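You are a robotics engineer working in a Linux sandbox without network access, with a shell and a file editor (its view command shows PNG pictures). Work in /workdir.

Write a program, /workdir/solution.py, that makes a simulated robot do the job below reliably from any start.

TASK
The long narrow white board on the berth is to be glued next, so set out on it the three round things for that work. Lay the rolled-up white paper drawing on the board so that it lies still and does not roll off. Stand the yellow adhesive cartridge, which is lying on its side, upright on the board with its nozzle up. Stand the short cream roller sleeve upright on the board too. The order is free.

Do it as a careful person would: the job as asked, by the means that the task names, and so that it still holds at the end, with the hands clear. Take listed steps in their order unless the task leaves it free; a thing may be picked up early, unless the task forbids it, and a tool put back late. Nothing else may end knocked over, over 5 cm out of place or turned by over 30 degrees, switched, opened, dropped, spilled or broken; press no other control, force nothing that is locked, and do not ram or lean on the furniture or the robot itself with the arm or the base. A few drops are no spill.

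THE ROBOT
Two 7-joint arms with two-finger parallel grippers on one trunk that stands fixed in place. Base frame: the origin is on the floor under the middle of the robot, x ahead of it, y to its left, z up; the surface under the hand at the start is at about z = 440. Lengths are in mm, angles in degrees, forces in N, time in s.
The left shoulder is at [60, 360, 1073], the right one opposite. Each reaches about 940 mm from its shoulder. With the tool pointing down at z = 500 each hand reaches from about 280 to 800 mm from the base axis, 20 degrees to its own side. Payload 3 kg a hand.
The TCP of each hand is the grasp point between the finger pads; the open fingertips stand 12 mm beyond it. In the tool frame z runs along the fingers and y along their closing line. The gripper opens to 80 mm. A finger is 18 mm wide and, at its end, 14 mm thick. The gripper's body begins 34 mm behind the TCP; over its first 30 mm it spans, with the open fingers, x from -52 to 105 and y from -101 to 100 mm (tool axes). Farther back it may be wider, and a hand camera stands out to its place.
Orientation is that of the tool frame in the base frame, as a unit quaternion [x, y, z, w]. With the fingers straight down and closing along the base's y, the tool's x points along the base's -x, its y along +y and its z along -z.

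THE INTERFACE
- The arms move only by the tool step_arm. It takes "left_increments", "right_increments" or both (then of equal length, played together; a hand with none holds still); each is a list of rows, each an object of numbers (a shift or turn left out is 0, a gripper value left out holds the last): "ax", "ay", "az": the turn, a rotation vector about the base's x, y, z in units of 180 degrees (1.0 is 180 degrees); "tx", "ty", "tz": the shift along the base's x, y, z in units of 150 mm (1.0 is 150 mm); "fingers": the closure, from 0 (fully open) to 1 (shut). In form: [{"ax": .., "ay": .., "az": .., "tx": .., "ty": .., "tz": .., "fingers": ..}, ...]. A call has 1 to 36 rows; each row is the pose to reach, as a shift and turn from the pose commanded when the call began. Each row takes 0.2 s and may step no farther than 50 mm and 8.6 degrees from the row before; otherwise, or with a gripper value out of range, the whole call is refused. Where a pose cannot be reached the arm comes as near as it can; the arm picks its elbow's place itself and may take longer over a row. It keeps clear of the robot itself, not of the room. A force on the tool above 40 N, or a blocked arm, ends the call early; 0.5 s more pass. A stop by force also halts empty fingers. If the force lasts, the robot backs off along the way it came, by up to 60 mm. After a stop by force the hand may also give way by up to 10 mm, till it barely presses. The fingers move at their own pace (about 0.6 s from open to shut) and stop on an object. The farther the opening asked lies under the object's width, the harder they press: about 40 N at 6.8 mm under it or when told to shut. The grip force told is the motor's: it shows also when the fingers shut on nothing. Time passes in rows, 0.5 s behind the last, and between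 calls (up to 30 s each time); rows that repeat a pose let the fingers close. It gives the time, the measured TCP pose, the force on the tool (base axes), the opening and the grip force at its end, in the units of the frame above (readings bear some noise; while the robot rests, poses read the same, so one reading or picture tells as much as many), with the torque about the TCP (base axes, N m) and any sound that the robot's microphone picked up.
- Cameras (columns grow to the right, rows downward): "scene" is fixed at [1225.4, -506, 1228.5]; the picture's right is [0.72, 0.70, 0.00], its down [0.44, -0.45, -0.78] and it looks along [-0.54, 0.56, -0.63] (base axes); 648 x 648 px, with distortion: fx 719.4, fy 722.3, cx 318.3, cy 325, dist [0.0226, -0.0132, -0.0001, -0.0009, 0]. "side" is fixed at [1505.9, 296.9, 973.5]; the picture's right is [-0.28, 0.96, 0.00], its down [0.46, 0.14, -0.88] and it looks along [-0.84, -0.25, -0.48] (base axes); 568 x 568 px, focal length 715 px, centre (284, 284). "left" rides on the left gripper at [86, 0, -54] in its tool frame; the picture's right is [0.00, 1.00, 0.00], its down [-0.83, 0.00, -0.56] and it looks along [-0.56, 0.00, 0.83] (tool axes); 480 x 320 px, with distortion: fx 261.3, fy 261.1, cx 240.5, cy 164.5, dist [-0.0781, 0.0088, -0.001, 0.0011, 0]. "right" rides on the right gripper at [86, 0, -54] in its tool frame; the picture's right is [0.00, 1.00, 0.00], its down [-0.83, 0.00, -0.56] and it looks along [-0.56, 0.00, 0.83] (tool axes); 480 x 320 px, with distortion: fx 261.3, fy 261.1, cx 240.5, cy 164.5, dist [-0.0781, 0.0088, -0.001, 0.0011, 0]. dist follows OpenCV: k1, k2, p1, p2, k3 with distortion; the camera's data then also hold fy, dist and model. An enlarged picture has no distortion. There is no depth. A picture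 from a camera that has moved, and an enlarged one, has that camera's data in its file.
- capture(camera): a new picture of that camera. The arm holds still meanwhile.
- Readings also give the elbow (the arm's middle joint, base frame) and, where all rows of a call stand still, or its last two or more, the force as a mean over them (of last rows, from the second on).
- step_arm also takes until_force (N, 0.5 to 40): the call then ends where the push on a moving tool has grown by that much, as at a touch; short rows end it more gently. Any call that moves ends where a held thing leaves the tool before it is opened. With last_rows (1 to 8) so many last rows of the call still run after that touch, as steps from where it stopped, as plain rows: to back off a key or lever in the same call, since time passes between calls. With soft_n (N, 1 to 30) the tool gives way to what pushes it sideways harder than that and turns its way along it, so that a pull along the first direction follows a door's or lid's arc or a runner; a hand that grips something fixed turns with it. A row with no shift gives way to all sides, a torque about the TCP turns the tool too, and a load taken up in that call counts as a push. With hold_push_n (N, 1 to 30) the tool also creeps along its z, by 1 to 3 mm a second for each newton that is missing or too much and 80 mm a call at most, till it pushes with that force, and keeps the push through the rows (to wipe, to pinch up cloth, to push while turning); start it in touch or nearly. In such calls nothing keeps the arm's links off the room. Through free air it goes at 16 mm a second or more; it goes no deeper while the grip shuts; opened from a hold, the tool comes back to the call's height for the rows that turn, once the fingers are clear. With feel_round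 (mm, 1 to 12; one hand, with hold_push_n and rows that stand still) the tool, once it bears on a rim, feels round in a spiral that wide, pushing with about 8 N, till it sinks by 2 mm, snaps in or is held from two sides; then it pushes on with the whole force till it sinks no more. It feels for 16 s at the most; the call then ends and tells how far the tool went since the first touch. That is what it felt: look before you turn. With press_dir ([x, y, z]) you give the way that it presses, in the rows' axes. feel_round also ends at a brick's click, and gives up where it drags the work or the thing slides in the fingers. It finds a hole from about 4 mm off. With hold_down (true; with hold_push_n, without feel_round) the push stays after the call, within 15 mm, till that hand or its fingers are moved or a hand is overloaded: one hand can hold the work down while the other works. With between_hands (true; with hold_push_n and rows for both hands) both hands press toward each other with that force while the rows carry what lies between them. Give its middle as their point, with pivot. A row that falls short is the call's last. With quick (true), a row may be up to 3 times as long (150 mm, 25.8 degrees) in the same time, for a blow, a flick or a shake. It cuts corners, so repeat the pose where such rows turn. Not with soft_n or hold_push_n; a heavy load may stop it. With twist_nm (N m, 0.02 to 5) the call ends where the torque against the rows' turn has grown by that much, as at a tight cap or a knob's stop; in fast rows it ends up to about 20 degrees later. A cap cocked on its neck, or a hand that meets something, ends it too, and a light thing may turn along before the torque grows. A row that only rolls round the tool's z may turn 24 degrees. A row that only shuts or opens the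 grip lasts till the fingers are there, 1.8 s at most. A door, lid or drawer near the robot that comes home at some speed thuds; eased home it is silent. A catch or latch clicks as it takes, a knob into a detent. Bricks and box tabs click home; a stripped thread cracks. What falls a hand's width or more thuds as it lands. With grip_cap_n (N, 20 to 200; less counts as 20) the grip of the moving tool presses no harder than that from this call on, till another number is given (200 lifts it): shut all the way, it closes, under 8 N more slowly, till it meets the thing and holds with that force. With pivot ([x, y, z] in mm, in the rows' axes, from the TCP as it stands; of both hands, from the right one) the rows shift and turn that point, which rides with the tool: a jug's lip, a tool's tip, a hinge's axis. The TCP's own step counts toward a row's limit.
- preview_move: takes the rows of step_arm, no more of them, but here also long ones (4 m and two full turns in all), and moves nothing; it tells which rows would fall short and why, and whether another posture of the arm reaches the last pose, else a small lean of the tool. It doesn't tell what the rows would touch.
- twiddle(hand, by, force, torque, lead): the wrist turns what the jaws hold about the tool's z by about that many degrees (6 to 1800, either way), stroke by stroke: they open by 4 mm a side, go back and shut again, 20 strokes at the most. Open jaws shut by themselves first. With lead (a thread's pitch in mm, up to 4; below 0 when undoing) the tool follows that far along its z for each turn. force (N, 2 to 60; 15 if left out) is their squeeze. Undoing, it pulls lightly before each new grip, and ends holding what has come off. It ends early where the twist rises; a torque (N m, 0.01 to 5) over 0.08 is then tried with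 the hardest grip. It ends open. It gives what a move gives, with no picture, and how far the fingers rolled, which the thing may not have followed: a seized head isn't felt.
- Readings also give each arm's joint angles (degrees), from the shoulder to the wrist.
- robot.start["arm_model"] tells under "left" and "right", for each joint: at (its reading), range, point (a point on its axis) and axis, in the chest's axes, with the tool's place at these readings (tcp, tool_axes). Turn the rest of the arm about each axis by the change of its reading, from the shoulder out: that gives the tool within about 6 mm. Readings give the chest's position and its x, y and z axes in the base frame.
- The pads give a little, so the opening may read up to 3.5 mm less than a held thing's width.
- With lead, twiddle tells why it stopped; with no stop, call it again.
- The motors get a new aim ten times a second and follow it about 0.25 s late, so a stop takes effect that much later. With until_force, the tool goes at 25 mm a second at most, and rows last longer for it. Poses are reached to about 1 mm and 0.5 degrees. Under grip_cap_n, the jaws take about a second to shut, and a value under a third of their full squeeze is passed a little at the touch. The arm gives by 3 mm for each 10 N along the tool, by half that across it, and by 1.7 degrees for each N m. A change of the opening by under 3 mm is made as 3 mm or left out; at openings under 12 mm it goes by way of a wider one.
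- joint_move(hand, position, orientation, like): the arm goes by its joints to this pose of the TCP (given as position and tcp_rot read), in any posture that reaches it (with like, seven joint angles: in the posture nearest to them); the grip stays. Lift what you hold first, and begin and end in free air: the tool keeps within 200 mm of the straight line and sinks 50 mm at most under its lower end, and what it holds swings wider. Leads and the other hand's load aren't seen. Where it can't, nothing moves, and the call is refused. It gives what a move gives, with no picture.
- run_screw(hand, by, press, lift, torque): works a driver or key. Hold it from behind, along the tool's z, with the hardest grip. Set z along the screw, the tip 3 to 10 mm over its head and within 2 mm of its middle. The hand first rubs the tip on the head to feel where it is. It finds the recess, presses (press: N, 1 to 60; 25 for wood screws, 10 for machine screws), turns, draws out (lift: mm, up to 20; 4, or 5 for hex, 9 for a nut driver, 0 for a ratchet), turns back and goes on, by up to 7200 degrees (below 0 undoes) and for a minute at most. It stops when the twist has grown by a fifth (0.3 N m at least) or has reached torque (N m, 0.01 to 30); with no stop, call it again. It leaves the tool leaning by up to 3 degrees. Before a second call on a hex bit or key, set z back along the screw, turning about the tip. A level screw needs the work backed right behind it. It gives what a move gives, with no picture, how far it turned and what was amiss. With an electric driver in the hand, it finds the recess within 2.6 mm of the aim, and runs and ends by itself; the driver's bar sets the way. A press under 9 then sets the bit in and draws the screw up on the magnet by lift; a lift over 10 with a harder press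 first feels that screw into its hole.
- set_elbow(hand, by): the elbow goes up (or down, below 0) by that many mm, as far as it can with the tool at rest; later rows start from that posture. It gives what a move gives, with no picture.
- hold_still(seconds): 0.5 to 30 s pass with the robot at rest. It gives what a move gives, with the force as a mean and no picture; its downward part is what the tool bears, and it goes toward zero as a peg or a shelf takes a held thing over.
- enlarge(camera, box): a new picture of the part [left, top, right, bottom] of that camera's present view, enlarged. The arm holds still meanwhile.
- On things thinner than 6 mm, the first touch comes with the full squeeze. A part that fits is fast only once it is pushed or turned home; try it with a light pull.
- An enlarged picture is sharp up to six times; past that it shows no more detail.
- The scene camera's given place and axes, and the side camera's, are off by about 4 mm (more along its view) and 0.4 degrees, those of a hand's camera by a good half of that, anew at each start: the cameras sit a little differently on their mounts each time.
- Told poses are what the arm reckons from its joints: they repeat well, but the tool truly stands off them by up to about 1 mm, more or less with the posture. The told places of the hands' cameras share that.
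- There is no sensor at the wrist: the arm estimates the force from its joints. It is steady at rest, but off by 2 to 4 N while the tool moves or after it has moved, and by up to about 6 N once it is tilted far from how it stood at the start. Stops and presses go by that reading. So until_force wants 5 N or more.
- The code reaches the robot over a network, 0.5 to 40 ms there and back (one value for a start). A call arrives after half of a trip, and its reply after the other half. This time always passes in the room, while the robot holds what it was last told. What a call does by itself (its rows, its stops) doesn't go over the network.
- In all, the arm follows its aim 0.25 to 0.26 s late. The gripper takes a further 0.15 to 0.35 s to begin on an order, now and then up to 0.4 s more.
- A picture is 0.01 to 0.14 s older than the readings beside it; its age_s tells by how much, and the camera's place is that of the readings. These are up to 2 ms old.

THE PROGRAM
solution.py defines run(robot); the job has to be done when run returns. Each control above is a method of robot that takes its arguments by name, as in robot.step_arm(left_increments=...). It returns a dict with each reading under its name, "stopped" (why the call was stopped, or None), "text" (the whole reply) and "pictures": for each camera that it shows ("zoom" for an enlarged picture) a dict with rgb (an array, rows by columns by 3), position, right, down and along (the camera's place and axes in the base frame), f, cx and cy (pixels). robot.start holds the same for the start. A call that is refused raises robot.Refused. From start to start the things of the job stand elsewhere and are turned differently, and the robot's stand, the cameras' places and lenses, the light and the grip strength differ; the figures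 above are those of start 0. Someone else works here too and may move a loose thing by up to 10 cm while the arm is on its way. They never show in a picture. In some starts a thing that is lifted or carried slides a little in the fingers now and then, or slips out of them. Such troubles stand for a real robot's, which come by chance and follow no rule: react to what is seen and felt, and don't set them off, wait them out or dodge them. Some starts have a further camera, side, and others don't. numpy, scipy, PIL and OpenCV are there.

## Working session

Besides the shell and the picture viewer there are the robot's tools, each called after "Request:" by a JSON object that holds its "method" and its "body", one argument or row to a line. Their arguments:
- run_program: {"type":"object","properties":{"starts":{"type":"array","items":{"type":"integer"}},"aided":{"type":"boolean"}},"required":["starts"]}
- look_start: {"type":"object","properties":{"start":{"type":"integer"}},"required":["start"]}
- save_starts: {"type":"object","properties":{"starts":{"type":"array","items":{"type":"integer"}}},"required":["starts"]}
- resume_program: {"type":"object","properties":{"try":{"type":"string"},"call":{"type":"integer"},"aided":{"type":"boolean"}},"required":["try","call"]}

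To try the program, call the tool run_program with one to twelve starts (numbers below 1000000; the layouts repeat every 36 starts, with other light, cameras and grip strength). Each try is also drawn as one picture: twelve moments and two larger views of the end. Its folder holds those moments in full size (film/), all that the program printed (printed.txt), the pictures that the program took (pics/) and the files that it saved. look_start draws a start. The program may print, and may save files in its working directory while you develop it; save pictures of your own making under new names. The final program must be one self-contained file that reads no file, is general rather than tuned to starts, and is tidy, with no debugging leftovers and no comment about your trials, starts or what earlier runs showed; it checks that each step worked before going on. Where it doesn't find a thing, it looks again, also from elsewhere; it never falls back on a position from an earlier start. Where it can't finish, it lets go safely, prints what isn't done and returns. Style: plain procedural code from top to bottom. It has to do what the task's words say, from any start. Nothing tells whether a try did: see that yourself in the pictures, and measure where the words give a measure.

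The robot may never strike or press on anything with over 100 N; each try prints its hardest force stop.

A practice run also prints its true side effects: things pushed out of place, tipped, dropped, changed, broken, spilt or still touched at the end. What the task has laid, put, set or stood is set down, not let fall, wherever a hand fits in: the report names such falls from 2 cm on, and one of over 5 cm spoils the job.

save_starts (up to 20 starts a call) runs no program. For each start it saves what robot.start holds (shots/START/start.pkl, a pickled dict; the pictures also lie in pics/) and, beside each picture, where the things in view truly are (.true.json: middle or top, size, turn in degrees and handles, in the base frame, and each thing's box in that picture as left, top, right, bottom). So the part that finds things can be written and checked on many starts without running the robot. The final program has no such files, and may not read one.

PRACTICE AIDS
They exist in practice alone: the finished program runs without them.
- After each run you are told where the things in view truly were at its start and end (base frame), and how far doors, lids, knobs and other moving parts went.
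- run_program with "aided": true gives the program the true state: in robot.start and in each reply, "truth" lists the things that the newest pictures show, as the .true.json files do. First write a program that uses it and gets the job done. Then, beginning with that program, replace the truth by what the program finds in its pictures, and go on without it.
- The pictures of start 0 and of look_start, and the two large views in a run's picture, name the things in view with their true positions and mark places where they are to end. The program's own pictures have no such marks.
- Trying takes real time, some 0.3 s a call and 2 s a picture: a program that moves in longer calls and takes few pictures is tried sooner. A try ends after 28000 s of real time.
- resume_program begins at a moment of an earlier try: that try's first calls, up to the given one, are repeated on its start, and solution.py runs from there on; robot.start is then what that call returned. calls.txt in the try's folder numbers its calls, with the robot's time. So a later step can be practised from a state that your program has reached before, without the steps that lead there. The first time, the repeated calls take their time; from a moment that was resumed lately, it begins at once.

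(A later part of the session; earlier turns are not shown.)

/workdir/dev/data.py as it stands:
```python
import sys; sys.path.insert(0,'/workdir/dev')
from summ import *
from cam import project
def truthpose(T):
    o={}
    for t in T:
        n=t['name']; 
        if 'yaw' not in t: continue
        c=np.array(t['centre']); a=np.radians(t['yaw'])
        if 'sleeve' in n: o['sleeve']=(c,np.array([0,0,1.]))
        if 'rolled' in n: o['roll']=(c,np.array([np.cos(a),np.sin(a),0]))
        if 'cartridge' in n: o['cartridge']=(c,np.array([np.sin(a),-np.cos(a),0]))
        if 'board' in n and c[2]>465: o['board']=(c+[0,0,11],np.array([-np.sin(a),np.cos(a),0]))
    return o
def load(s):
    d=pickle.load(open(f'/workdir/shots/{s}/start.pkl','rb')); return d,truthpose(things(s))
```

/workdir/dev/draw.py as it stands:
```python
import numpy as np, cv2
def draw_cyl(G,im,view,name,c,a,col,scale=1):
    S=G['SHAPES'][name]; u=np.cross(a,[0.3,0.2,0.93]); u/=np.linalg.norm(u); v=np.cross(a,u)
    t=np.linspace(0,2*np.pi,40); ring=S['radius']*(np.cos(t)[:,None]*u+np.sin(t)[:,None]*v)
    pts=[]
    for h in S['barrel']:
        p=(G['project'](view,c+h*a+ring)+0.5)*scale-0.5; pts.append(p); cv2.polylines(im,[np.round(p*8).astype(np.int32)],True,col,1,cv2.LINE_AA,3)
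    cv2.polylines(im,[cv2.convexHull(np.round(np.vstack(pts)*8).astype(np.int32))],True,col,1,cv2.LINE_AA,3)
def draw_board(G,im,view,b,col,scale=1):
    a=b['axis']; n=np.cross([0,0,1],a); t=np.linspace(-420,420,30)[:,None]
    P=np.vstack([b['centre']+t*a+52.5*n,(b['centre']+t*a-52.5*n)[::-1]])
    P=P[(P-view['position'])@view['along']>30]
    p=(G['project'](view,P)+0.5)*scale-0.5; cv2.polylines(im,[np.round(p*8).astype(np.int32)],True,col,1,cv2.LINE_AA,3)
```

```bash
cd /workdir; grep -v '^ *$' runs/011_start13/printed.txt | cut -c1-170
```

```text
[2|3]  send l 7 [380, 300, 830] z [-0.1, 0.0, -1.0] e0 q [27, -2, -17, 166, 1, 20, 10] w 80.0 F [-1, 0, 1] 
[5|8]  send r 12 [420, -120, 820] z [-0.3, 0.0, -0.9] e1 q [24, 16, 6, 138, 12, 43, 21] w 80.0 F [2, -1, -1] 
[5|18] locate roll [0, 1, 2, 3, 4, 5] roll_ [465, 25, 457] ax[-0.64, 0.77, 0.01] m0.74 
[5|20] locate sleeve [0, 1, 2, 3, 4, 5] sleeve^ [525, 510, 490] ax[0.0, 0.0, 1.0] m0.88 
[5|21] locate cartridge [0, 1, 2, 3, 4, 5] cartridge_ [404, 361, 468] ax[-0.9, -0.44, 0.03] m0.81 
[5|21] stock True board_ [398, 592, 484] ax[0.66, 0.75, 0.0] m0.74
[5|22] cord [[574, 395, 443], [375, 541, 593]]
[5|23]  route r [420, -140, 950] cost 0.09 top 950
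[15|36]  send r 5 [421, -141, 950] z [-0.2, -0.0, -1.0] e1 q [23, -6, 6, 143, 8, 54, 24] w 80.0 F [0, 0, -1] 
[15|37]  route l [287, 303, 760] cost 0.10 top 830
[18|41]  send l 6 [287, 303, 760] z [-0.7, 0.0, -0.7] e1 q [24, 21, -12, 152, 15, 53, -4] w 80.0 F [-1, 0, 1] 
[18|43]  route l [380, 300, 760] cost 0.07 top 760
[21|48]  send l 7 [380, 301, 760] z [0.0, 0.0, -1.0] e1 q [19, 17, 1, 164, 36, -1, -16] w 80.0 F [-2, 0, 0] 
[21|59] locate roll [2, 3, 6, 7, 8, 9] roll_ [466, 26, 456] ax[-0.64, 0.77, 0.0] m0.74 
[21|60] locate sleeve [2, 3, 6, 7, 8, 9] sleeve^ [525, 510, 490] ax[0.0, 0.0, 1.0] m0.88 
[21|62] locate cartridge [2, 3, 6, 7, 8, 9] cartridge_ [403, 361, 468] ax[-0.89, -0.45, 0.03] m0.82 
[21|62] stock True board_ [396, 589, 484] ax[0.66, 0.76, 0.0] m0.68
[21|63] cord [[575, 396, 443], [374, 540, 593]]
[21|79] grasps roll [('l', 1.58, [40, 0, 2], [-0.0, 0.0, -1.0], [-0.6, 0.8, 0.0]), ('l', 3.08, [-59, 0, 12], [-0.1, 0.1, -1.0], [0.6, -0.8, -0.2])]
[21|80]  route l [491, -5, 588] cost 0.25 top 760
[49|128]  send l 12 [491, -6, 588] z [-0.0, 0.0, -1.0] e0 q [45, 61, -3, 106, 13, 13, -20] w 54.0 F [-1, 1, 1] 
[49|131] locate roll [10] roll_ [469, 26, 456] ax[-0.62, 0.78, 0.0] m0.73 
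[51|136]  send l 7 [495, -5, 514] z [-0.0, -0.0, -1.0] e1 q [45, 74, -3, 95, 15, 11, -22] w 54.0 F [-2, 0, 1] 
[51|137] locate roll [11] roll_ [469, 26, 456] ax[-0.61, 0.8, -0.0] m0.74 
[55|144]  send l 12 [492, -6, 458] z [0.0, 0.0, -1.0] e1 q [45, 84, -3, 85, 14, 12, -21] w 54.0 F [-1, 0, 1] 
[57|151]  send l 3 [493, -6, 458] z [0.0, 0.0, -1.0] e0 q [45, 84, -3, 85, 14, 12, -21] w 30.6 F [-1, 0, 1] 
[58|157]  send l 6 [493, -7, 498] z [0.0, 0.0, -1.0] e1 q [45, 77, -3, 93, 14, 11, -22] w 30.6 F [-1, 0, 0] 
[58|158] hold [12] m0.69 [41.7, 0.0, 0.1] ang 90.9
[58|158] placings [(0.92, 260, [-0.0, -0.0, -1.0], [0.7, 0.8, -0.0]), (0.95, 180, [0.0, 0.0, -1.0], [-0.7, -0.8, -0.0])]
[58|161]  route l [539, 753, 541] cost 0.71 top 541
[66|183]  send l 20 [661, 384, 531] z [-0.0, -0.0, -1.0] e1 q [-10, 74, 6, 89, -15, 19, -92] w 30.6 F [-1, 0, 1] 
[70|203]  send l 19 [539, 752, 540] z [-0.0, -0.0, -1.0] e1 q [-53, 76, 12, 85, -31, 24, -152] w 30.6 F [0, -1, -1] 
[70|205] hold [13] m0.64 [41.6, 0.0, 1.0] ang 89.6
[72|214]  send l 4 [538, 754, 513] z [0.0, 0.0, -1.0] e1 q [-52, 80, 12, 81, -32, 22, -152] w 30.6 F [0, 0, 1] 
[74|226]  send l 11 [538, 754, 502] z [0.0, 0.0, -1.0] e16 q [-52, 82, 12, 79, -31, 22, -152] w 30.6 F [-2, 0, 1] stopped in row 6 (left hand): the force on the tool chan
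[74|227] hold [14] m0.68 [41.6, 0.0, 1.1] ang 89.5
[75|236]  send l 3 [538, 754, 502] z [0.0, 0.0, -1.0] e0 q [-52, 82, 12, 79, -31, 22, -152] w 35.5 F [-2, 0, 1] 
[77|244]  send l 3 [538, 754, 502] z [0.0, 0.0, -1.0] e0 q [-52, 82, 12, 78, -31, 22, -152] w 53.6 F [-2, 0, 1] 
[78|254]  send l 6 [538, 753, 573] z [0.0, 0.0, -1.0] e0 q [-54, 70, 12, 91, -32, 22, -150] w 53.6 F [0, 1, 0] 
[80|272] locate roll [15, 16, 17, 18] roll_ [565, 786, 500] ax[0.68, 0.73, -0.0] m0.63 
[80|273] locate sleeve [15, 16, 17, 18] sleeve^ [520, 509, 490] ax[0.0, 0.0, 1.0] m0.88 
[80|273] locate cartridge [15, 16, 17, 18] cartridge_ [402, 359, 467] ax[-0.88, -0.47, 0.03] m0.67 
[80|278] grasps sleeve [('l', 0.54, [15, 0, 28], [-0.5, 0.1, -0.9], [0.9, -0.2, -0.5]), ('l', 0.55, [15, 0, 28], [-0.5, -0.2, -0.9], [0.8, 0.3, -0.5])]
[80|279]  route l [585, 497, 634] cost 0.22 top 634
[91|329]  send l 12 [585, 498, 634] z [-0.5, 0.1, -0.9] e1 q [-33, 64, 23, 92, -39, 63, -177] w 57.6 F [-2, 1, 2] 
[91|332] locate sleeve [19] sleeve^ [523, 512, 490] ax[0.0, 0.0, 1.0] m0.86 
[93|338]  send l 7 [551, 506, 569] z [-0.5, 0.1, -0.9] e0 q [-33, 70, 20, 92, -42, 57, -177] w 57.6 F [0, 1, 2] 
[93|339] locate sleeve [20] sleeve^ [521, 511, 490] ax[0.0, 0.0, 1.0] m0.77 
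[96|346]  send l 12 [522, 511, 521] z [-0.5, 0.1, -0.9] e0 q [-33, 75, 18, 91, -44, 52, -176] w 57.6 F [-1, 2, 2] 
[99|355]  send l 3 [522, 511, 522] z [-0.5, 0.1, -0.9] e1 q [-33, 75, 17, 91, -44, 52, -176] w 22.0 F [-1, 2, 3] 
[101|361]  send l 6 [522, 511, 561] z [-0.5, 0.1, -0.9] e1 q [-35, 68, 19, 97, -43, 53, -175] w 21.7 F [-1, 0, 1] 
[101|363] hold [21] m0.59 [-31.1, 0.0, 50.3] ang -174.8
[101|363] placings [(0.23, -260, [-0.1, 0.0, -1.0], [1.0, -0.2, -0.1]), (0.37, -150, [-0.0, 0.1, -1.0], [0.2, -1.0, -0.1])]
[101|365]  route l [260, 386, 621] cost 2.38 top 633
[101|366]  route l [303, 440, 621] cost 2.34 top 638
[101|368]  route l [279, 400, 621] cost 2.36 top 624
[112|400]  send l 24 [260, 386, 621] z [-0.1, 0.0, -1.0] e0 q [-37, 50, 10, 147, -136, 16, -82] w 21.7 F [-1, -1, 1] 
[112|402] hold [22] m0.63 [-26.5, 0.0, 52.0] ang -169.4
[113|408]  send l 4 [260, 386, 592] z [-0.2, 0.0, -1.0] e0 q [-30, 55, 5, 142, -128, 13, -88] w 21.7 F [0, 0, 1] 
[116|416]  send l 11 [261, 386, 566] z [-0.2, 0.0, -1.0] e1 q [-30, 60, 6, 138, -128, 15, -87] w 21.7 F [-1, -1, 2] 
[118|423]  send l 7 [260, 386, 621] z [-0.2, 0.0, -1.0] e1 q [-27, 50, 4, 146, -124, 11, -90] w 21.7 F [-1, 0, 0] 
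[118|425] hold [23] m0.63 [-25.3, 0.0, 52.6] ang -168.2
[119|430]  send l 4 [260, 386, 592] z [-0.2, 0.0, -1.0] e0 q [-28, 55, 4, 141, -123, 12, -91] w 21.7 F [-1, 0, 1] 
[122|439]  send l 11 [260, 386, 566] z [-0.2, 0.0, -1.0] e0 q [-29, 60, 5, 138, -125, 14, -89] w 21.7 F [-1, 1, 3] 
[124|445]  send l 7 [260, 386, 620] z [-0.2, 0.0, -1.0] e1 q [-26, 50, 2, 145, -120, 10, -92] w 21.7 F [0, 0, 0] 
[124|446] hold [24] m0.64 [-26.0, 0.0, 53.5] ang -164.6
[125|452]  send l 4 [265, 386, 591] z [-0.3, 0.0, -1.0] e1 q [-20, 55, -1, 141, -112, 8, -98] w 21.7 F [-1, 1, 2] 
[128|462]  send l 11 [264, 386, 567] z [-0.3, 0.0, -1.0] e2 q [-22, 60, 0, 137, -114, 8, -97] w 21.7 F [0, 2, 1] stopped in row 11 (left hand): the force on the tool chan
[128|463] hold [25] m0.64 [-29.6, 0.0, 55.6] ang -167.5
[130|469]  send l 3 [264, 386, 567] z [-0.3, 0.0, -1.0] e0 q [-22, 60, 0, 137, -114, 8, -97] w 39.7 F [0, 1, 0] 
[131|473]  send l 3 [264, 386, 567] z [-0.3, 0.0, -1.0] e0 q [-22, 60, 0, 137, -114, 8, -97] w 57.8 F [0, 1, 0] 
[133|478]  send l 6 [282, 383, 633] z [-0.3, 0.0, -1.0] e1 q [-12, 46, -7, 148, -92, 2, -116] w 57.8 F [-1, 0, -1] 
[135|493] locate roll [26, 27, 28, 29] roll_ [563, 784, 500] ax[0.67, 0.74, -0.0] m0.70 
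[135|494] locate sleeve [26, 27, 28, 29] sleeve_ [325, 355, 507] ax[0.51, -0.85, 0.1] m0.56 
[135|494] locate cartridge [26, 27, 28, 29] cartridge_ [403, 359, 467] ax[-0.88, -0.48, 0.03] m0.62 
[135|500] grasps sleeve [('l', 1.71, [-30, 0, 2], [0.1, -0.1, -1.0], [-0.5, 0.9, -0.1]), ('l', 2.33, [0, 0, 2], [-0.1, 0.2, -1.0], [0.5, -0.8, -0.2])]
[135|501]  route l [303, 392, 635] cost 0.22 top 661
[150|542]  send l 19 [303, 392, 636] z [0.1, -0.1, -1.0] e1 q [-72, 56, 29, 149, -135, 26, 24] w 57.8 F [0, -2, 2] 
[150|545] locate sleeve [30] sleeve_ [323, 349, 506] ax[0.7, -0.71, 0.07] m0.75 
[152|560]  send l 7 [300, 375, 560] z [0.0, -0.1, -1.0] e1 q [-65, 70, 24, 139, -141, 30, 44] w 57.8 F [0, 0, 1] 
[152|561] locate sleeve [31] sleeve_ [322, 349, 508] ax[-0.73, 0.67, -0.12] m0.86 
[156|581]  send l 12 [301, 369, 506] z [0.1, -0.1, -1.0] e1 q [-61, 78, 20, 129, -150, 27, 55] w 57.8 F [0, 0, 2] 
[158|594]  send l 3 [301, 369, 506] z [0.1, -0.1, -1.0] e0 q [-61, 78, 20, 129, -150, 27, 55] w 20.3 F [0, 0, 2] 
[160|605]  send l 6 [300, 369, 547] z [0.1, -0.1, -1.0] e1 q [-62, 71, 22, 136, -148, 27, 55] w 17.7 F [-1, 0, 0] 
[160|607] hold [32] m0.52 [-26.0, 0.0, 7.1] ang 90.4
[160|607] placings [(0.44, -340, [-0.9, 0.5, -0.0], [-0.0, 0.0, 1.0]), (0.59, -270, [-0.5, 0.9, -0.0], [-0.0, 0.0, 1.0])]
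[160|608]  route l [179, 328, 600] cost 2.20 top 600
[160|610]  route l [222, 379, 600] cost 2.18 top 600
[160|611]  route l [193, 348, 600] cost 2.16 top 600
[169|658]  send l 20 [178, 328, 600] z [-0.9, 0.5, -0.0] e0 q [-23, 86, 27, 115, -44, 96, 32] w 16.1 F [-2, 1, 2] 
[169|660] hold [33] m0.55 [-37.8, 0.0, 6.9] ang 82.5
[170|667]  send l 4 [184, 326, 583] z [-0.9, 0.5, 0.1] e1 q [-16, 91, 24, 105, -38, 102, 28] w 16.1 F [-3, 2, 4] 
[173|674]  send l 11 [183, 326, 566] z [-0.9, 0.5, 0.1] e9 q [-11, 92, 21, 102, -35, 99, 26] w 16.1 F [-3, 1, 6] stopped in row 9 (left hand): the force on the tool chang
[173|675] hold [34] m0.57 [-37.2, 0.0, 8.1] ang 82.3
[174|679]  send l 3 [183, 326, 566] z [-0.9, 0.5, 0.1] e0 q [-11, 92, 21, 102, -35, 99, 26] w 40.1 F [-3, 2, 4] 
[176|682]  send l 3 [183, 326, 566] z [-0.9, 0.5, 0.1] e0 q [-11, 92, 21, 102, -35, 99, 26] w 58.1 F [-3, 2, 4] 
[178|686]  send l 6 [242, 291, 557] z [-0.9, 0.5, 0.1] e1 q [0, 93, 19, 89, -27, 105, 18] w 58.1 F [-3, 2, 3] 
[180|698] locate roll [35, 36, 37, 38] roll_ [565, 785, 500] ax[0.68, 0.74, -0.0] m0.68 
[180|699] locate sleeve [35, 36, 37, 38] sleeve^ [177, 328, 534] ax[0.0, 0.0, 1.0] m0.80 
[180|700] locate cartridge [35, 36, 37, 38] cartridge_ [394, 357, 469] ax[-0.89, -0.46, -0.05] m0.70 
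[180|701] grasps cartridge [('l', 0.59, [-10, 0, 2], [0.0, 0.0, -1.0], [-0.9, -0.5, -0.1]), ('l', 0.96, [10, 0, 2], [0.0, 0.0, -1.0], [0.9, 0.5, 0.1])]
[180|702]  route l [379, 350, 601] cost 0.64 top 616
[190|720]  send l 22 [380, 350, 600] z [0.0, 0.0, -1.0] e1 q [1, 55, 3, 149, 7, -27, 24] w 70.1 F [-1, -1, 1] 
[190|722] locate cartridge [39] cartridge_ [406, 362, 464] ax[-0.89, -0.46, 0.0] m0.87 
[192|727]  send l 7 [397, 357, 521] z [-0.0, 0.0, -1.0] e0 q [-1, 68, 2, 135, 5, -23, 22] w 70.1 F [0, 0, 1] 
[192|729] locate cartridge [40] cartridge_ [406, 361, 464] ax[-0.89, -0.46, 0.0] m0.81 
[195|735]  send l 11 [397, 356, 466] z [-0.0, 0.0, -1.0] e0 q [0, 78, 2, 126, 5, -24, 22] w 70.1 F [0, 0, 2] 
[197|742]  send l 3 [397, 356, 466] z [0.0, 0.0, -1.0] e0 q [-1, 78, 2, 125, 5, -24, 22] w 46.4 F [0, 0, 2] 
[199|748]  send l 6 [396, 356, 506] z [-0.0, 0.0, -1.0] e1 q [-1, 71, 2, 132, 6, -24, 22] w 46.4 F [0, 0, -4] 
[199|750] hold [41] m0.75 [-10.7, 0.0, 1.0] ang 90.1
[199|750] placings [(0.15, -230, [-1.0, 0.2, -0.0], [-0.0, 0.0, 1.0]), (0.25, -200, [-0.8, 0.6, -0.0], [-0.0, 0.0, 1.0])]
[199|751]  route l [246, 415, 651] cost 0.28 top 651
[205|770]  send l 18 [246, 415, 651] z [-1.0, 0.2, -0.0] e0 q [1, 66, -3, 116, -10, 87, -2] w 46.4 F [-2, 2, -2] 
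[205|772] hold [42] m0.62 [-10.9, 0.0, 0.4] ang 89.4
[206|777]  send l 4 [245, 414, 623] z [-1.0, 0.2, 0.0] e0 q [1, 71, -3, 112, -10, 87, -3] w 46.4 F [-4, 2, -2] 
[209|784]  send l 11 [246, 415, 606] z [-1.0, 0.2, 0.0] e9 q [1, 74, -3, 108, -10, 88, -3] w 46.4 F [-4, 1, -2] stopped in row 9 (left hand): the force on the tool change
[209|786] hold [43] m0.59 [-10.5, 0.0, 0.4] ang 89.8
[210|791]  send l 3 [246, 415, 606] z [-1.0, 0.2, 0.0] e0 q [1, 74, -3, 108, -9, 88, -3] w 52.2 F [-4, 1, 2] 
[212|793]  send l 3 [246, 415, 606] z [-1.0, 0.2, 0.0] e0 q [1, 74, -3, 108, -9, 88, -3] w 70.3 F [-4, 1, 2] 
[214|797]  send l 6 [314, 403, 606] z [-1.0, 0.2, 0.0] e1 q [2, 78, -2, 95, -8, 98, -4] w 70.3 F [-3, 2, 3] 
[216|809] locate roll [44, 45, 46, 47] roll_ [563, 784, 500] ax[0.68, 0.73, -0.0] m0.71 
[216|811] locate sleeve [44, 45, 46, 47] sleeve^ [175, 323, 534] ax[0.0, 0.0, 1.0] m0.83 
[216|812] locate cartridge [44, 45, 46, 47] cartridge^ [236, 417, 600] ax[0.0, 0.0, 1.0] m0.62 
[216|814]  route l [370, 330, 1000] cost 0.29 top 1000
[224|830]  send l 14 [371, 331, 999] z [-0.2, 0.0, -1.0] e1 q [3, -30, 2, 157, 2, 65, 4] w 70.3 F [-1, 0, 1] 
[226|841] locate roll [48, 49, 50, 51] roll_ [567, 787, 502] ax[0.67, 0.74, -0.02] m0.68 
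[226|843] locate sleeve [48, 49, 50, 51] sleeve^ [168, 324, 534] ax[0.0, 0.0, 1.0] m0.86 
[226|844] locate cartridge [48, 49, 50, 51] None kept
All three are set out.
```

View /workdir/runs/011_start13/film.png

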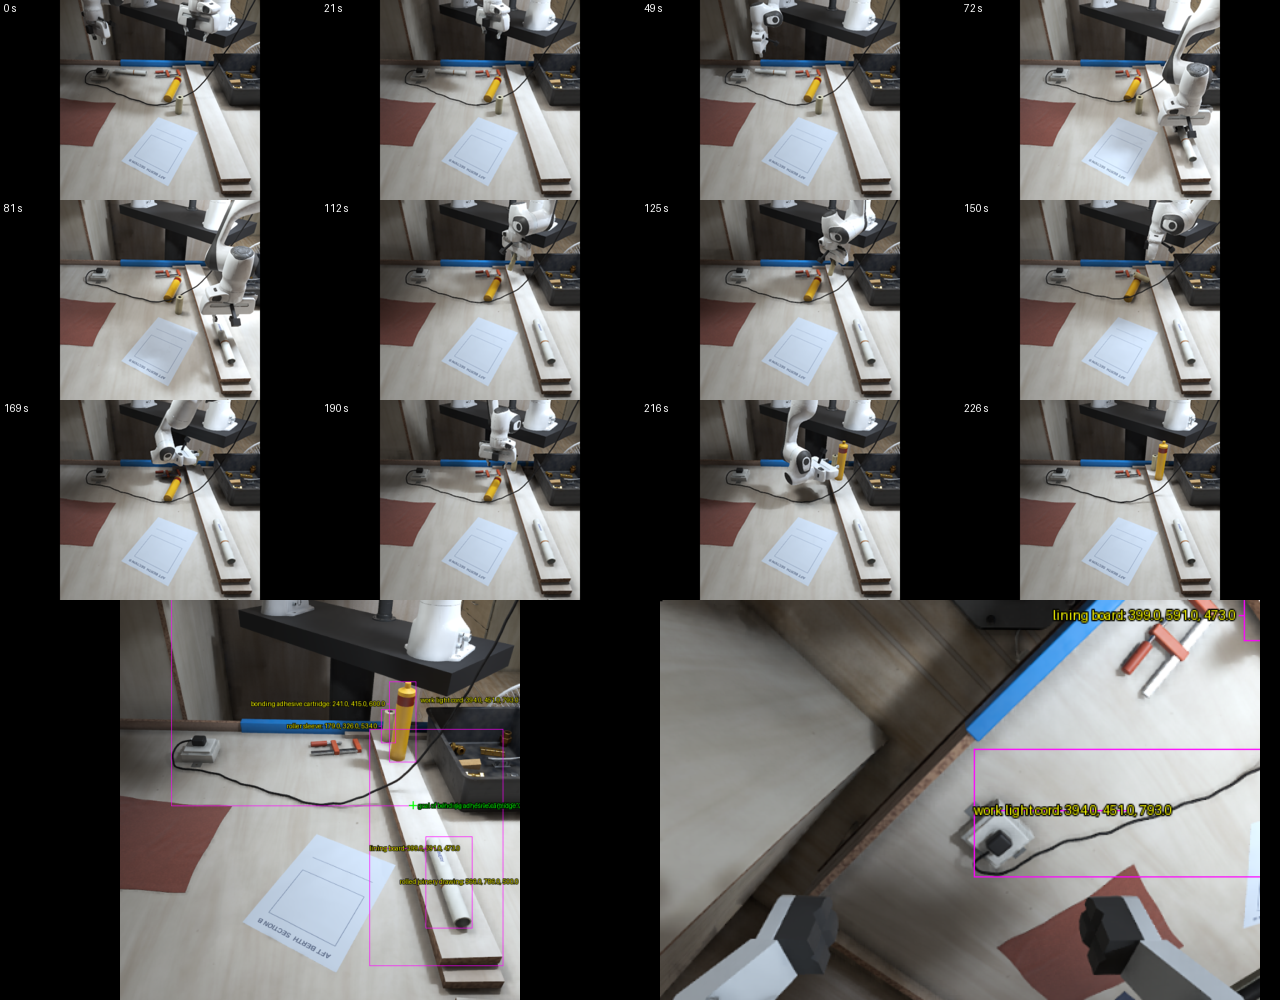

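```bash
cd /workdir && python3 dev/lg.py 011_start13:19,20,21,22,25,27,31,32,34,41,42,43; for s in 0 43 17; do echo == $s; grep -E 'hold|grasps|placings|Not|All' runs/011_start$s/printed.txt | cut -c1-120 | head -24; done
```

```text
== 0
[24|109] grasps roll [('r', 0.67, [-60, 0, 2], [0.1, -0.1, -1.0], [-0.8, 0.6, -0.1]), ('l', 0.85, [-60, 0, 2], [-0.0, -0
[66|205] hold [12] m0.53 [-59.5, 0.0, 6.5] ang 89.8
[66|205] placings [(0.27, -100, [-0.0, 0.2, -1.0], [-1.0, -0.1, 0.0]), (3.6, -290, [0.0, 0.0, -1.0], [1.0, 0.1, 0.0])]
[71|242] hold [13] m0.40 [-59.5, 0.0, 6.5] ang 89.8
[76|262] hold [14] m0.54 [-64.9, 0.0, -1.5] ang 88.2
[83|295] grasps sleeve [('r', 0.1, [0, 0, 32], [-0.0, 0.0, -1.0], [-1.0, 0.0, 0.0]), ('r', 0.12, [0, 0, 32], [-0.0, -0.0
[103|346] hold [21] m0.65 [-43.9, 0.0, 54.6] ang 143.4
[103|346] placings [(0.18, -270, [-0.6, -0.1, -0.8], [-0.8, -0.1, 0.6]), (0.23, -270, [-0.0, -0.6, -0.8], [-0.0, -0.8, 0
[110|374] hold [22] m0.64 [-56.1, 0.0, 68.2] ang 142.7
[110|375] placings [(0.15, -270, [-0.6, -0.1, -0.8], [-0.8, -0.1, 0.6]), (0.24, -270, [0.3, -0.5, -0.8], [0.4, -0.7, 0.6
[114|393] hold [23] m0.63 [-60.7, 0.0, 69.9] ang 141.2
[120|418] hold [24] m0.64 [-58.1, 0.0, 69.5] ang 142.1
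[126|443] hold [25] m0.63 [-58.9, 0.0, 69.9] ang 142.0
[132|467] hold [26] m0.64 [-60.3, 0.0, 69.6] ang 141.4
[151|548] grasps sleeve [('r', 1.32, [-30, 0, 7], [0.2, 0.0, -1.0], [-1.0, -0.2, -0.2]), ('l', 1.65, [-30, 0, 2], [-0.0,
[166|592] grasps sleeve [('r', 1.24, [-30, 0, 7], [0.2, 0.0, -1.0], [-1.0, -0.2, -0.2]), ('l', 1.63, [-30, 0, 2], [-0.0,
[176|625] grasps sleeve [('r', 1.23, [-30, 0, 7], [0.2, 0.0, -1.0], [-1.0, -0.2, -0.2]), ('l', 1.63, [-30, 0, 2], [0.0, 
[185|659] grasps sleeve [('r', 1.24, [-30, 0, 7], [0.2, 0.0, -1.0], [-1.0, -0.2, -0.2]), ('l', 1.64, [-30, 0, 2], [0.0, 
[196|693] grasps sleeve [('r', 1.24, [-30, 0, 7], [0.2, 0.0, -1.0], [-1.0, -0.2, -0.2]), ('l', 1.64, [-30, 0, 2], [-0.0,
[206|730] grasps sleeve [('r', 1.24, [-30, 0, 7], [0.2, 0.0, -1.0], [-1.0, -0.2, -0.2]), ('l', 1.64, [-30, 0, 2], [0.0, 
[216|764] grasps sleeve [('r', 1.23, [-30, 0, 7], [0.2, 0.0, -1.0], [-1.0, -0.2, -0.2]), ('l', 1.64, [-30, 0, 2], [0.0, 
[226|794] grasps cartridge [('l', 0.65, [-10, 0, 2], [0.1, 0.2, -1.0], [-1.0, 0.3, -0.0]), ('r', 0.76, [-10, 0, 2], [0.1
[248|868] hold [47] m0.76 [-13.8, 0.0, -2.2] ang 84.8
[248|868] placings [(0.63, -370, [-0.5, 0.9, 0.1], [0.0, -0.1, 1.0]), (0.67, -380, [-0.9, 0.3, 0.1], [0.1, -0.0, 1.0])]
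== 43
[27|135] grasps roll [('r', 1.97, [-40, 0, 2], [0.0, -0.0, -1.0], [-0.4, 0.9, -0.0]), ('r', 2.29, [-39, 0, 9], [-0.1, 0.
[63|243] hold [12] m0.54 [-45.3, 0.0, 5.0] ang 90.1
[63|243] placings [(1.65, -110, [-0.0, 0.2, -1.0], [-1.0, -0.1, -0.0]), (2.52, -290, [-0.0, -0.0, -1.0], [1.0, 0.1, -0.0
[70|282] hold [13] m0.51 [-53.2, 0.0, 11.8] ang 90.3
[75|311] hold [14] m0.57 [-52.9, 0.0, 12.3] ang 91.0
[82|344] grasps sleeve [('r', 0.57, [0, 0, 32], [-0.0, 0.0, -1.0], [-1.0, 0.0, 0.0]), ('r', 0.59, [0, 0, 32], [-0.0, -0.
[106|403] hold [21] m0.66 [-42.4, 0.0, 58.8] ang 147.0
[106|403] placings [(0.55, -380, [-0.3, -0.4, -0.8], [-0.5, -0.6, 0.5]), (0.57, -380, [-0.5, -0.2, -0.8], [-0.8, -0.3, 0
[120|458] hold [22] m0.64 [-47.9, 0.0, 60.2] ang 143.0
[126|483] hold [23] m0.63 [-46.3, 0.0, 61.7] ang 145.6
[132|508] hold [24] m0.63 [-47.7, 0.0, 62.3] ang 145.1
[138|532] hold [25] m0.63 [-48.6, 0.0, 60.5] ang 144.1
[145|557] hold [26] m0.64 [-47.2, 0.0, 62.2] ang 146.6
[163|634] grasps sleeve [('r', 1.66, [-30, 0, 2], [-0.0, -0.0, -1.0], [-0.7, -0.7, 0.0]), ('l', 1.83, [0, 0, 2], [-0.2, 
[186|700] hold [33] m0.54 [-30.0, 0.0, 4.0] ang 85.8
[186|700] placings [(0.68, -380, [-0.2, 1.0, 0.1], [0.0, -0.1, 1.0]), (1.21, -280, [0.3, 0.9, 0.1], [-0.0, -0.1, 1.0])]
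[197|745] hold [34] m0.41 [-30.0, 0.0, 4.0] ang 85.8
[201|760] hold [35] m0.42 [-30.0, 0.0, 4.0] ang 85.8
[238|868] grasps cartridge [('r', 0.52, [-10, 0, 2], [-0.0, 0.0, -1.0], [-0.9, 0.3, 0.0]), ('r', 1.13, [10, 0, 2], [-0.0
[259|918] hold [49] m0.60 [-12.5, 0.0, 8.0] ang 56.8
[259|918] placings []
[259|920] hold [50] m0.61 [-12.7, 0.0, 7.8] ang 56.8
[259|920] placings []
[259|921] hold [51] m0.62 [-13.9, 0.0, 8.4] ang 52.9
== 17
[26|130] grasps roll [('r', 1.06, [-40, 0, 2], [0.1, 0.1, -1.0], [-0.9, -0.5, -0.1]), ('l', 1.37, [-40, 0, 2], [0.2, -0.
[68|252] hold [12] m0.56 [-40.7, 0.0, 8.4] ang -90.4
[68|252] placings [(0.81, -120, [-0.0, -0.0, -1.0], [-1.0, -0.1, 0.0]), (1.92, -290, [0.0, 0.0, -1.0], [1.0, 0.1, 0.0])]
[80|332] grasps roll [('l', 0.9, [-40, 0, 2], [0.0, -0.0, -1.0], [-1.0, 0.1, -0.0]), ('r', 0.98, [-40, 0, 2], [0.0, -0.0
[107|400] hold [19] m0.57 [-36.0, 0.0, 4.7] ang -88.1
[107|400] placings [(0.75, -120, [0.0, 0.0, -1.0], [-1.0, -0.1, -0.0]), (1.94, -290, [-0.0, -0.0, -1.0], [1.0, 0.1, -0.0
[110|411] hold [20] m0.62 [-35.8, 0.0, 5.6] ang -87.1
[115|448] hold [21] m0.59 [-35.9, 0.0, 5.4] ang -87.1
[126|503] grasps sleeve [('l', 0.48, [0, 0, 32], [-0.0, 0.0, -1.0], [-1.0, 0.0, 0.0]), ('l', 0.54, [0, 0, 32], [-0.0, 0.
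[148|555] hold [28] m0.58 [-34.0, 0.0, 39.2] ang 141.1
[148|556] placings [(0.5, -280, [-0.6, 0.1, -0.8], [-0.8, 0.1, 0.6]), (0.53, -280, [-0.5, 0.4, -0.8], [-0.6, 0.5, 0.6])]
[154|578] hold [29] m0.59 [-36.1, 0.0, 42.4] ang 140.3
[160|600] hold [30] m0.58 [-36.2, 0.0, 42.5] ang 140.3
[166|622] hold [31] m0.58 [-36.7, 0.0, 42.9] ang 140.2
[172|643] hold [32] m0.57 [-36.8, 0.0, 45.0] ang 141.7
[178|664] hold [33] m0.58 [-37.6, 0.0, 44.8] ang 141.4
[195|778] grasps roll [('l', 0.9, [-40, 0, 2], [-0.0, 0.0, -1.0], [-0.9, 0.3, 0.0]), ('r', 0.96, [-40, 0, 2], [-0.0, 0.0
[207|813] grasps roll [('l', 0.92, [-40, 0, 2], [0.0, 0.2, -1.0], [-1.0, 0.0, -0.0]), ('r', 0.99, [-40, 0, 2], [0.0, 0.2
[217|854] grasps roll [('l', 0.92, [-40, 0, 2], [0.2, 0.2, -1.0], [-1.0, 0.1, -0.2]), ('r', 0.98, [-40, 0, 2], [0.2, 0.2
[227|893] grasps roll [('l', 0.98, [-40, 0, 2], [0.2, 0.2, -1.0], [-1.0, 0.1, -0.2]), ('r', 1.04, [-40, 0, 2], [0.2, 0.2
[236|931] grasps roll [('l', 1.12, [-40, 0, 2], [0.2, 0.3, -0.9], [-1.0, 0.1, -0.2]), ('r', 1.2, [-40, 0, 2], [0.2, 0.3,
[243|960] grasps roll [('l', 3.04, [20, 0, 2], [0.1, 0.3, -0.9], [-1.0, 0.1, -0.1]), ('l', 3.12, [-20, 0, 2], [0.1, 0.3,
[251|1000] grasps sleeve []
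[251|1000] grasps sleeve []
```

View /workdir/out/a.png

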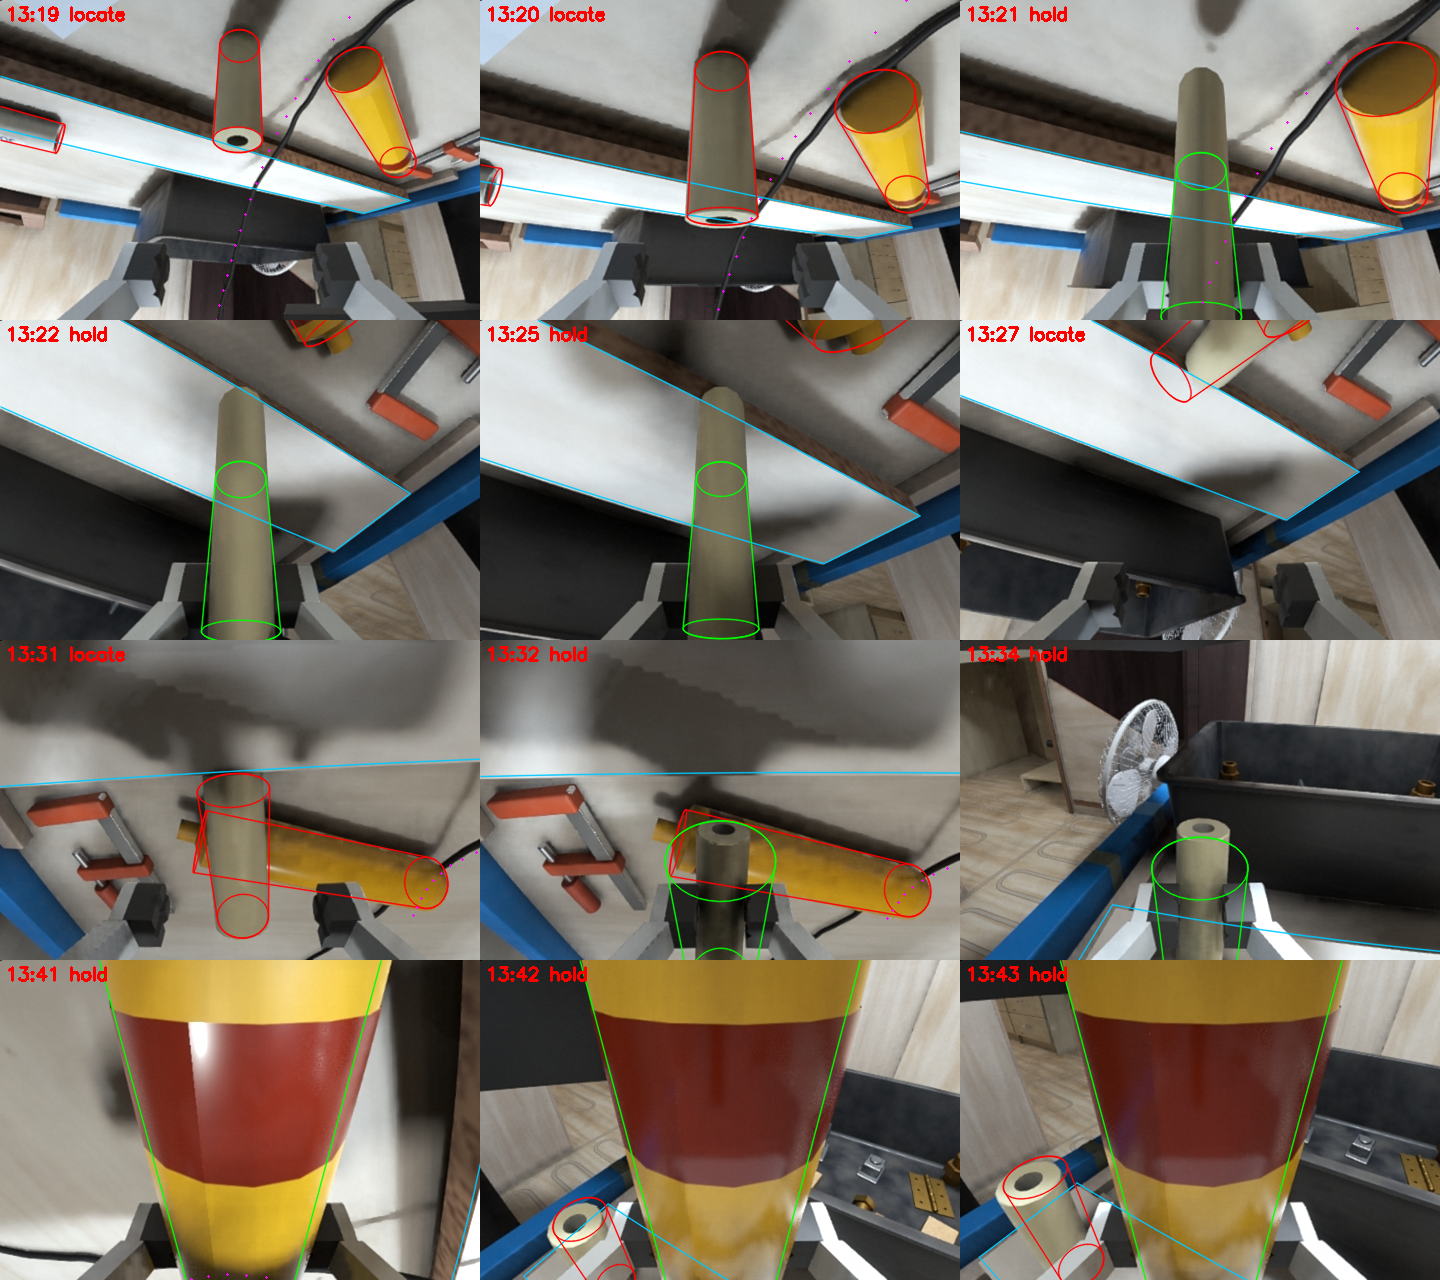

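```bash
cd /workdir && cat > dev/pl.sh <<'EOF'
#!/bin/bash
# compact log: pl.sh RUN T0 T1
grep -v '^ *$' /workdir/runs/$1/printed.txt | awk -F'[][|]' -v a=$2 -v b=$3 '($2>=a && $2<=b) || $0 !~ /^\[/' | sed -E 's/\|[0-9]+\]/]/; s/, /,/g; s/ q \[[^]]*\]//; s/-0\.0([],])/0\1/g; s/([[,])0\.0([],])/\10\2/g; s/stopped in row ([0-9]+) \((left|right) hand\)/STOP\1/; s/the force on the tool chang.*/force/; s/  +/ /g; s/locate (....)[a-z]* \[([0-9]+)[0-9,]*\] [a-z]*/loc \1 v\2 /' | cut -c1-${4:-150}
EOF
chmod +x dev/pl.sh; dev/pl.sh 011_start0 140 178; echo ...; dev/pl.sh 011_start0 226 300
```

```text
[143] send r 17 [373,169,583] z [-0.6,-0.1,-0.8] e1 w 21.1 F [-2,-1,2] 
[145] send r 17 [373,169,560] z [-0.6,-0.1,-0.8] e60 w 21.1 F [-1,1,-1] STOP7: force
[146] send r 3 [373,169,560] z [-0.6,-0.1,-0.8] e0 w 40.0 F [-1,1,-1] 
[148] send r 3 [373,169,560] z [-0.6,-0.1,-0.8] e0 w 58.1 F [-1,1,-1] 
[149] send r 6 [415,177,615] z [-0.6,-0.1,-0.8] e1 w 58.1 F [0,3,-1] 
[151] loc roll v27 _ [545,182,504] ax[-0.99,-0.15,0.04] m0.63 
[151] loc slee v27 _ [380,171,502] ax[-0.98,-0.2,0] m0.67 
[151] loc cart v27 _ [490,22,465] ax[-0.96,0.29,-0.01] m0.70 
[151] grasps sleeve [('r',1.32,[-30,0,7],[0.2,0,-1.0],[-1.0,-0.2,-0.2]),('l',1.65,[-30,0,2],[0,0,-1.0],[-1.0,-0.2,0])]
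[151] route r [328,160,632] cost 0.87 top 632
[162] send r 8 [328,160,632] z [0.2,0,-1.0] e1 w 58.1 F [-1,0,1] 
[162] loc slee v31 _ [381,170,502] ax[-0.98,-0.2,0] m0.52 
[164] send r 7 [342,162,558] z [0.2,0,-1.0] e0 w 58.1 F [0,1,2] 
[164] loc slee v32 None kept
[166] send r 4 [329,159,632] z [0.2,0,-1.0] e0 w 58.1 F [0,-1,1] 
[166] grasps sleeve [('r',1.24,[-30,0,7],[0.2,0,-1.0],[-1.0,-0.2,-0.2]),('l',1.63,[-30,0,2],[0,0,-1.0],[-1.0,-0.2,0])]
[166] route r [329,159,632] cost 0.01 top 632
[172] send r 1 [329,159,632] z [0.2,0,-1.0] e1 w 58.1 F [0,-1,2] 
[172] loc slee v33 _ [381,170,502] ax[-0.98,-0.19,0] m0.52 
[174] send r 7 [342,163,558] z [0.2,0,-1.0] e0 w 58.1 F [-1,0,1] 
[174] loc slee v34 None kept
[176] send r 4 [329,160,632] z [0.2,0,-1.0] e1 w 58.1 F [0,1,-1] 
[176] grasps sleeve [('r',1.23,[-30,0,7],[0.2,0,-1.0],[-1.0,-0.2,-0.2]),('l',1.63,[-30,0,2],[0,0.0,-1.0],[-1.0,-0.2,0])]
[176] route r [329,160,632] cost 0.01 top 632
Not done: sleeve,cartridge not set out on the board.
...
[226] send r 4 [327,158,631] z [0.2,0,-1.0] e1 w 58.1 F [0,1,1] 
[226] grasps cartridge [('l',0.65,[-10,0,2],[0.1,0.2,-1.0],[-1.0,0.3,0]),('r',0.76,[-10,0,2],[0.1,0.2,-1.0],[-1.0,0.3,0])]
[226] route r [420,-140,950] cost 0.30 top 950
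[233] send r 14 [421,-140,950] z [-0.2,0,-1.0] e1 w 58.1 F [-1,-1,1] 
[233] route l [473,3,594] cost 0.36 top 1000
[239] send l 17 [472,4,595] z [0.1,0.2,-1.0] e1 w 69.9 F [-3,1,-3] 
[239] loc cart v45 _ [491,21,464] ax[-0.95,0.31,0] m0.84 
[241] send l 7 [479,15,520] z [0.1,0.2,-1.0] e1 w 69.9 F [-4,-1,0] 
[241] loc cart v46 _ [492,21,464] ax[-0.95,0.3,0] m0.78 
[244] send l 11 [482,23,466] z [0.1,0.2,-1.0] e1 w 69.9 F [-3,0,-1] 
[246] send l 3 [483,24,466] z [0.1,0.2,-1.0] e1 w 47.3 F [-2,0,0] 
[248] send l 6 [483,24,506] z [0,0.2,-1.0] e0 w 47.3 F [-2,1,-7] 
[248] hold [47] m0.76 [-13.8,0,-2.2] ang 84.8
[248] placings [(0.63,-370,[-0.5,0.9,0.1],[0,-0.1,1.0]),(0.67,-380,[-0.9,0.3,0.1],[0.1,0,1.0])]
[248] route l [276,163,654] cost 0.53 top 747
[255] send l 24 [275,164,653] z [-0.5,0.9,0.1] e1 w 47.3 F [-2,0,-5] 
[255] hold [48] m0.63 [-11.9,0,-1.4] ang 86.5
[256] send l 4 [276,163,624] z [-0.5,0.9,0.1] e0 w 47.3 F [-2,0,-8] 
[259] send l 11 [276,162,608] z [-0.5,0.9,0.1] e10 w 47.3 F [-1,1,-7] STOP9: force
[259] hold [49] m0.57 [-12.2,0,-0.9] ang 86.8
[260] send l 3 [276,162,607] z [-0.5,0.9,0.1] e0 w 52.3 F [-1,0,-4] 
[262] send l 3 [276,162,607] z [-0.5,0.9,0.1] e0 w 70.3 F [-1,0,-4] 
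[264] send l 6 [311,102,603] z [-0.5,0.9,0.1] e1 w 70.3 F [-3,3,-3] 
[266] loc roll v50 _ [548,178,505] ax[-1.0,-0.03,0.05] m0.60 
[266] loc slee v50 _ [381,178,503] ax[0.97,0.23,0.02] m0.60 
[266] loc cart v50 ^ [271,176,600] ax[0,0.0,1.0] m0.64 
[266] route l [370,330,1000] cost 0.33 top 1000
[276] send l 16 [370,330,1000] z [-0.2,0,-1.0] e0 w 70.3 F [-2,0,-1] 
[278] loc roll v54 _ [547,174,500] ax[-1.0,-0.09,0] m0.55 
[278] loc slee v54 _ [377,171,502] ax[-0.98,-0.18,0] m0.59 
[278] loc cart v54 None 
[278] loc cart v58 None 
[278] route r [510,4,760] cost 0.17 top 951
[289] send r 8 [510,4,760] z [-0.3,0,-1.0] e0 w 58.1 F [0,1,0] 
[289] loc cart v58 None 
[289] route r [420,-120,760] cost 0.10 top 762
[293] send r 6 [420,-120,760] z [0,0,-1.0] e1 w 58.1 F [2,1,0] 
[293] loc cart v58 None 
[293] route r [420,-140,950] cost 0.13 top 950
[298] send r 7 [420,-140,950] z [-0.2,0,-1.0] e0 w 58.1 F [0,2,0] 
[298] route l [447,250,760] cost 0.18 top 1000
Not done: sleeve,cartridge not set out on the board.
```

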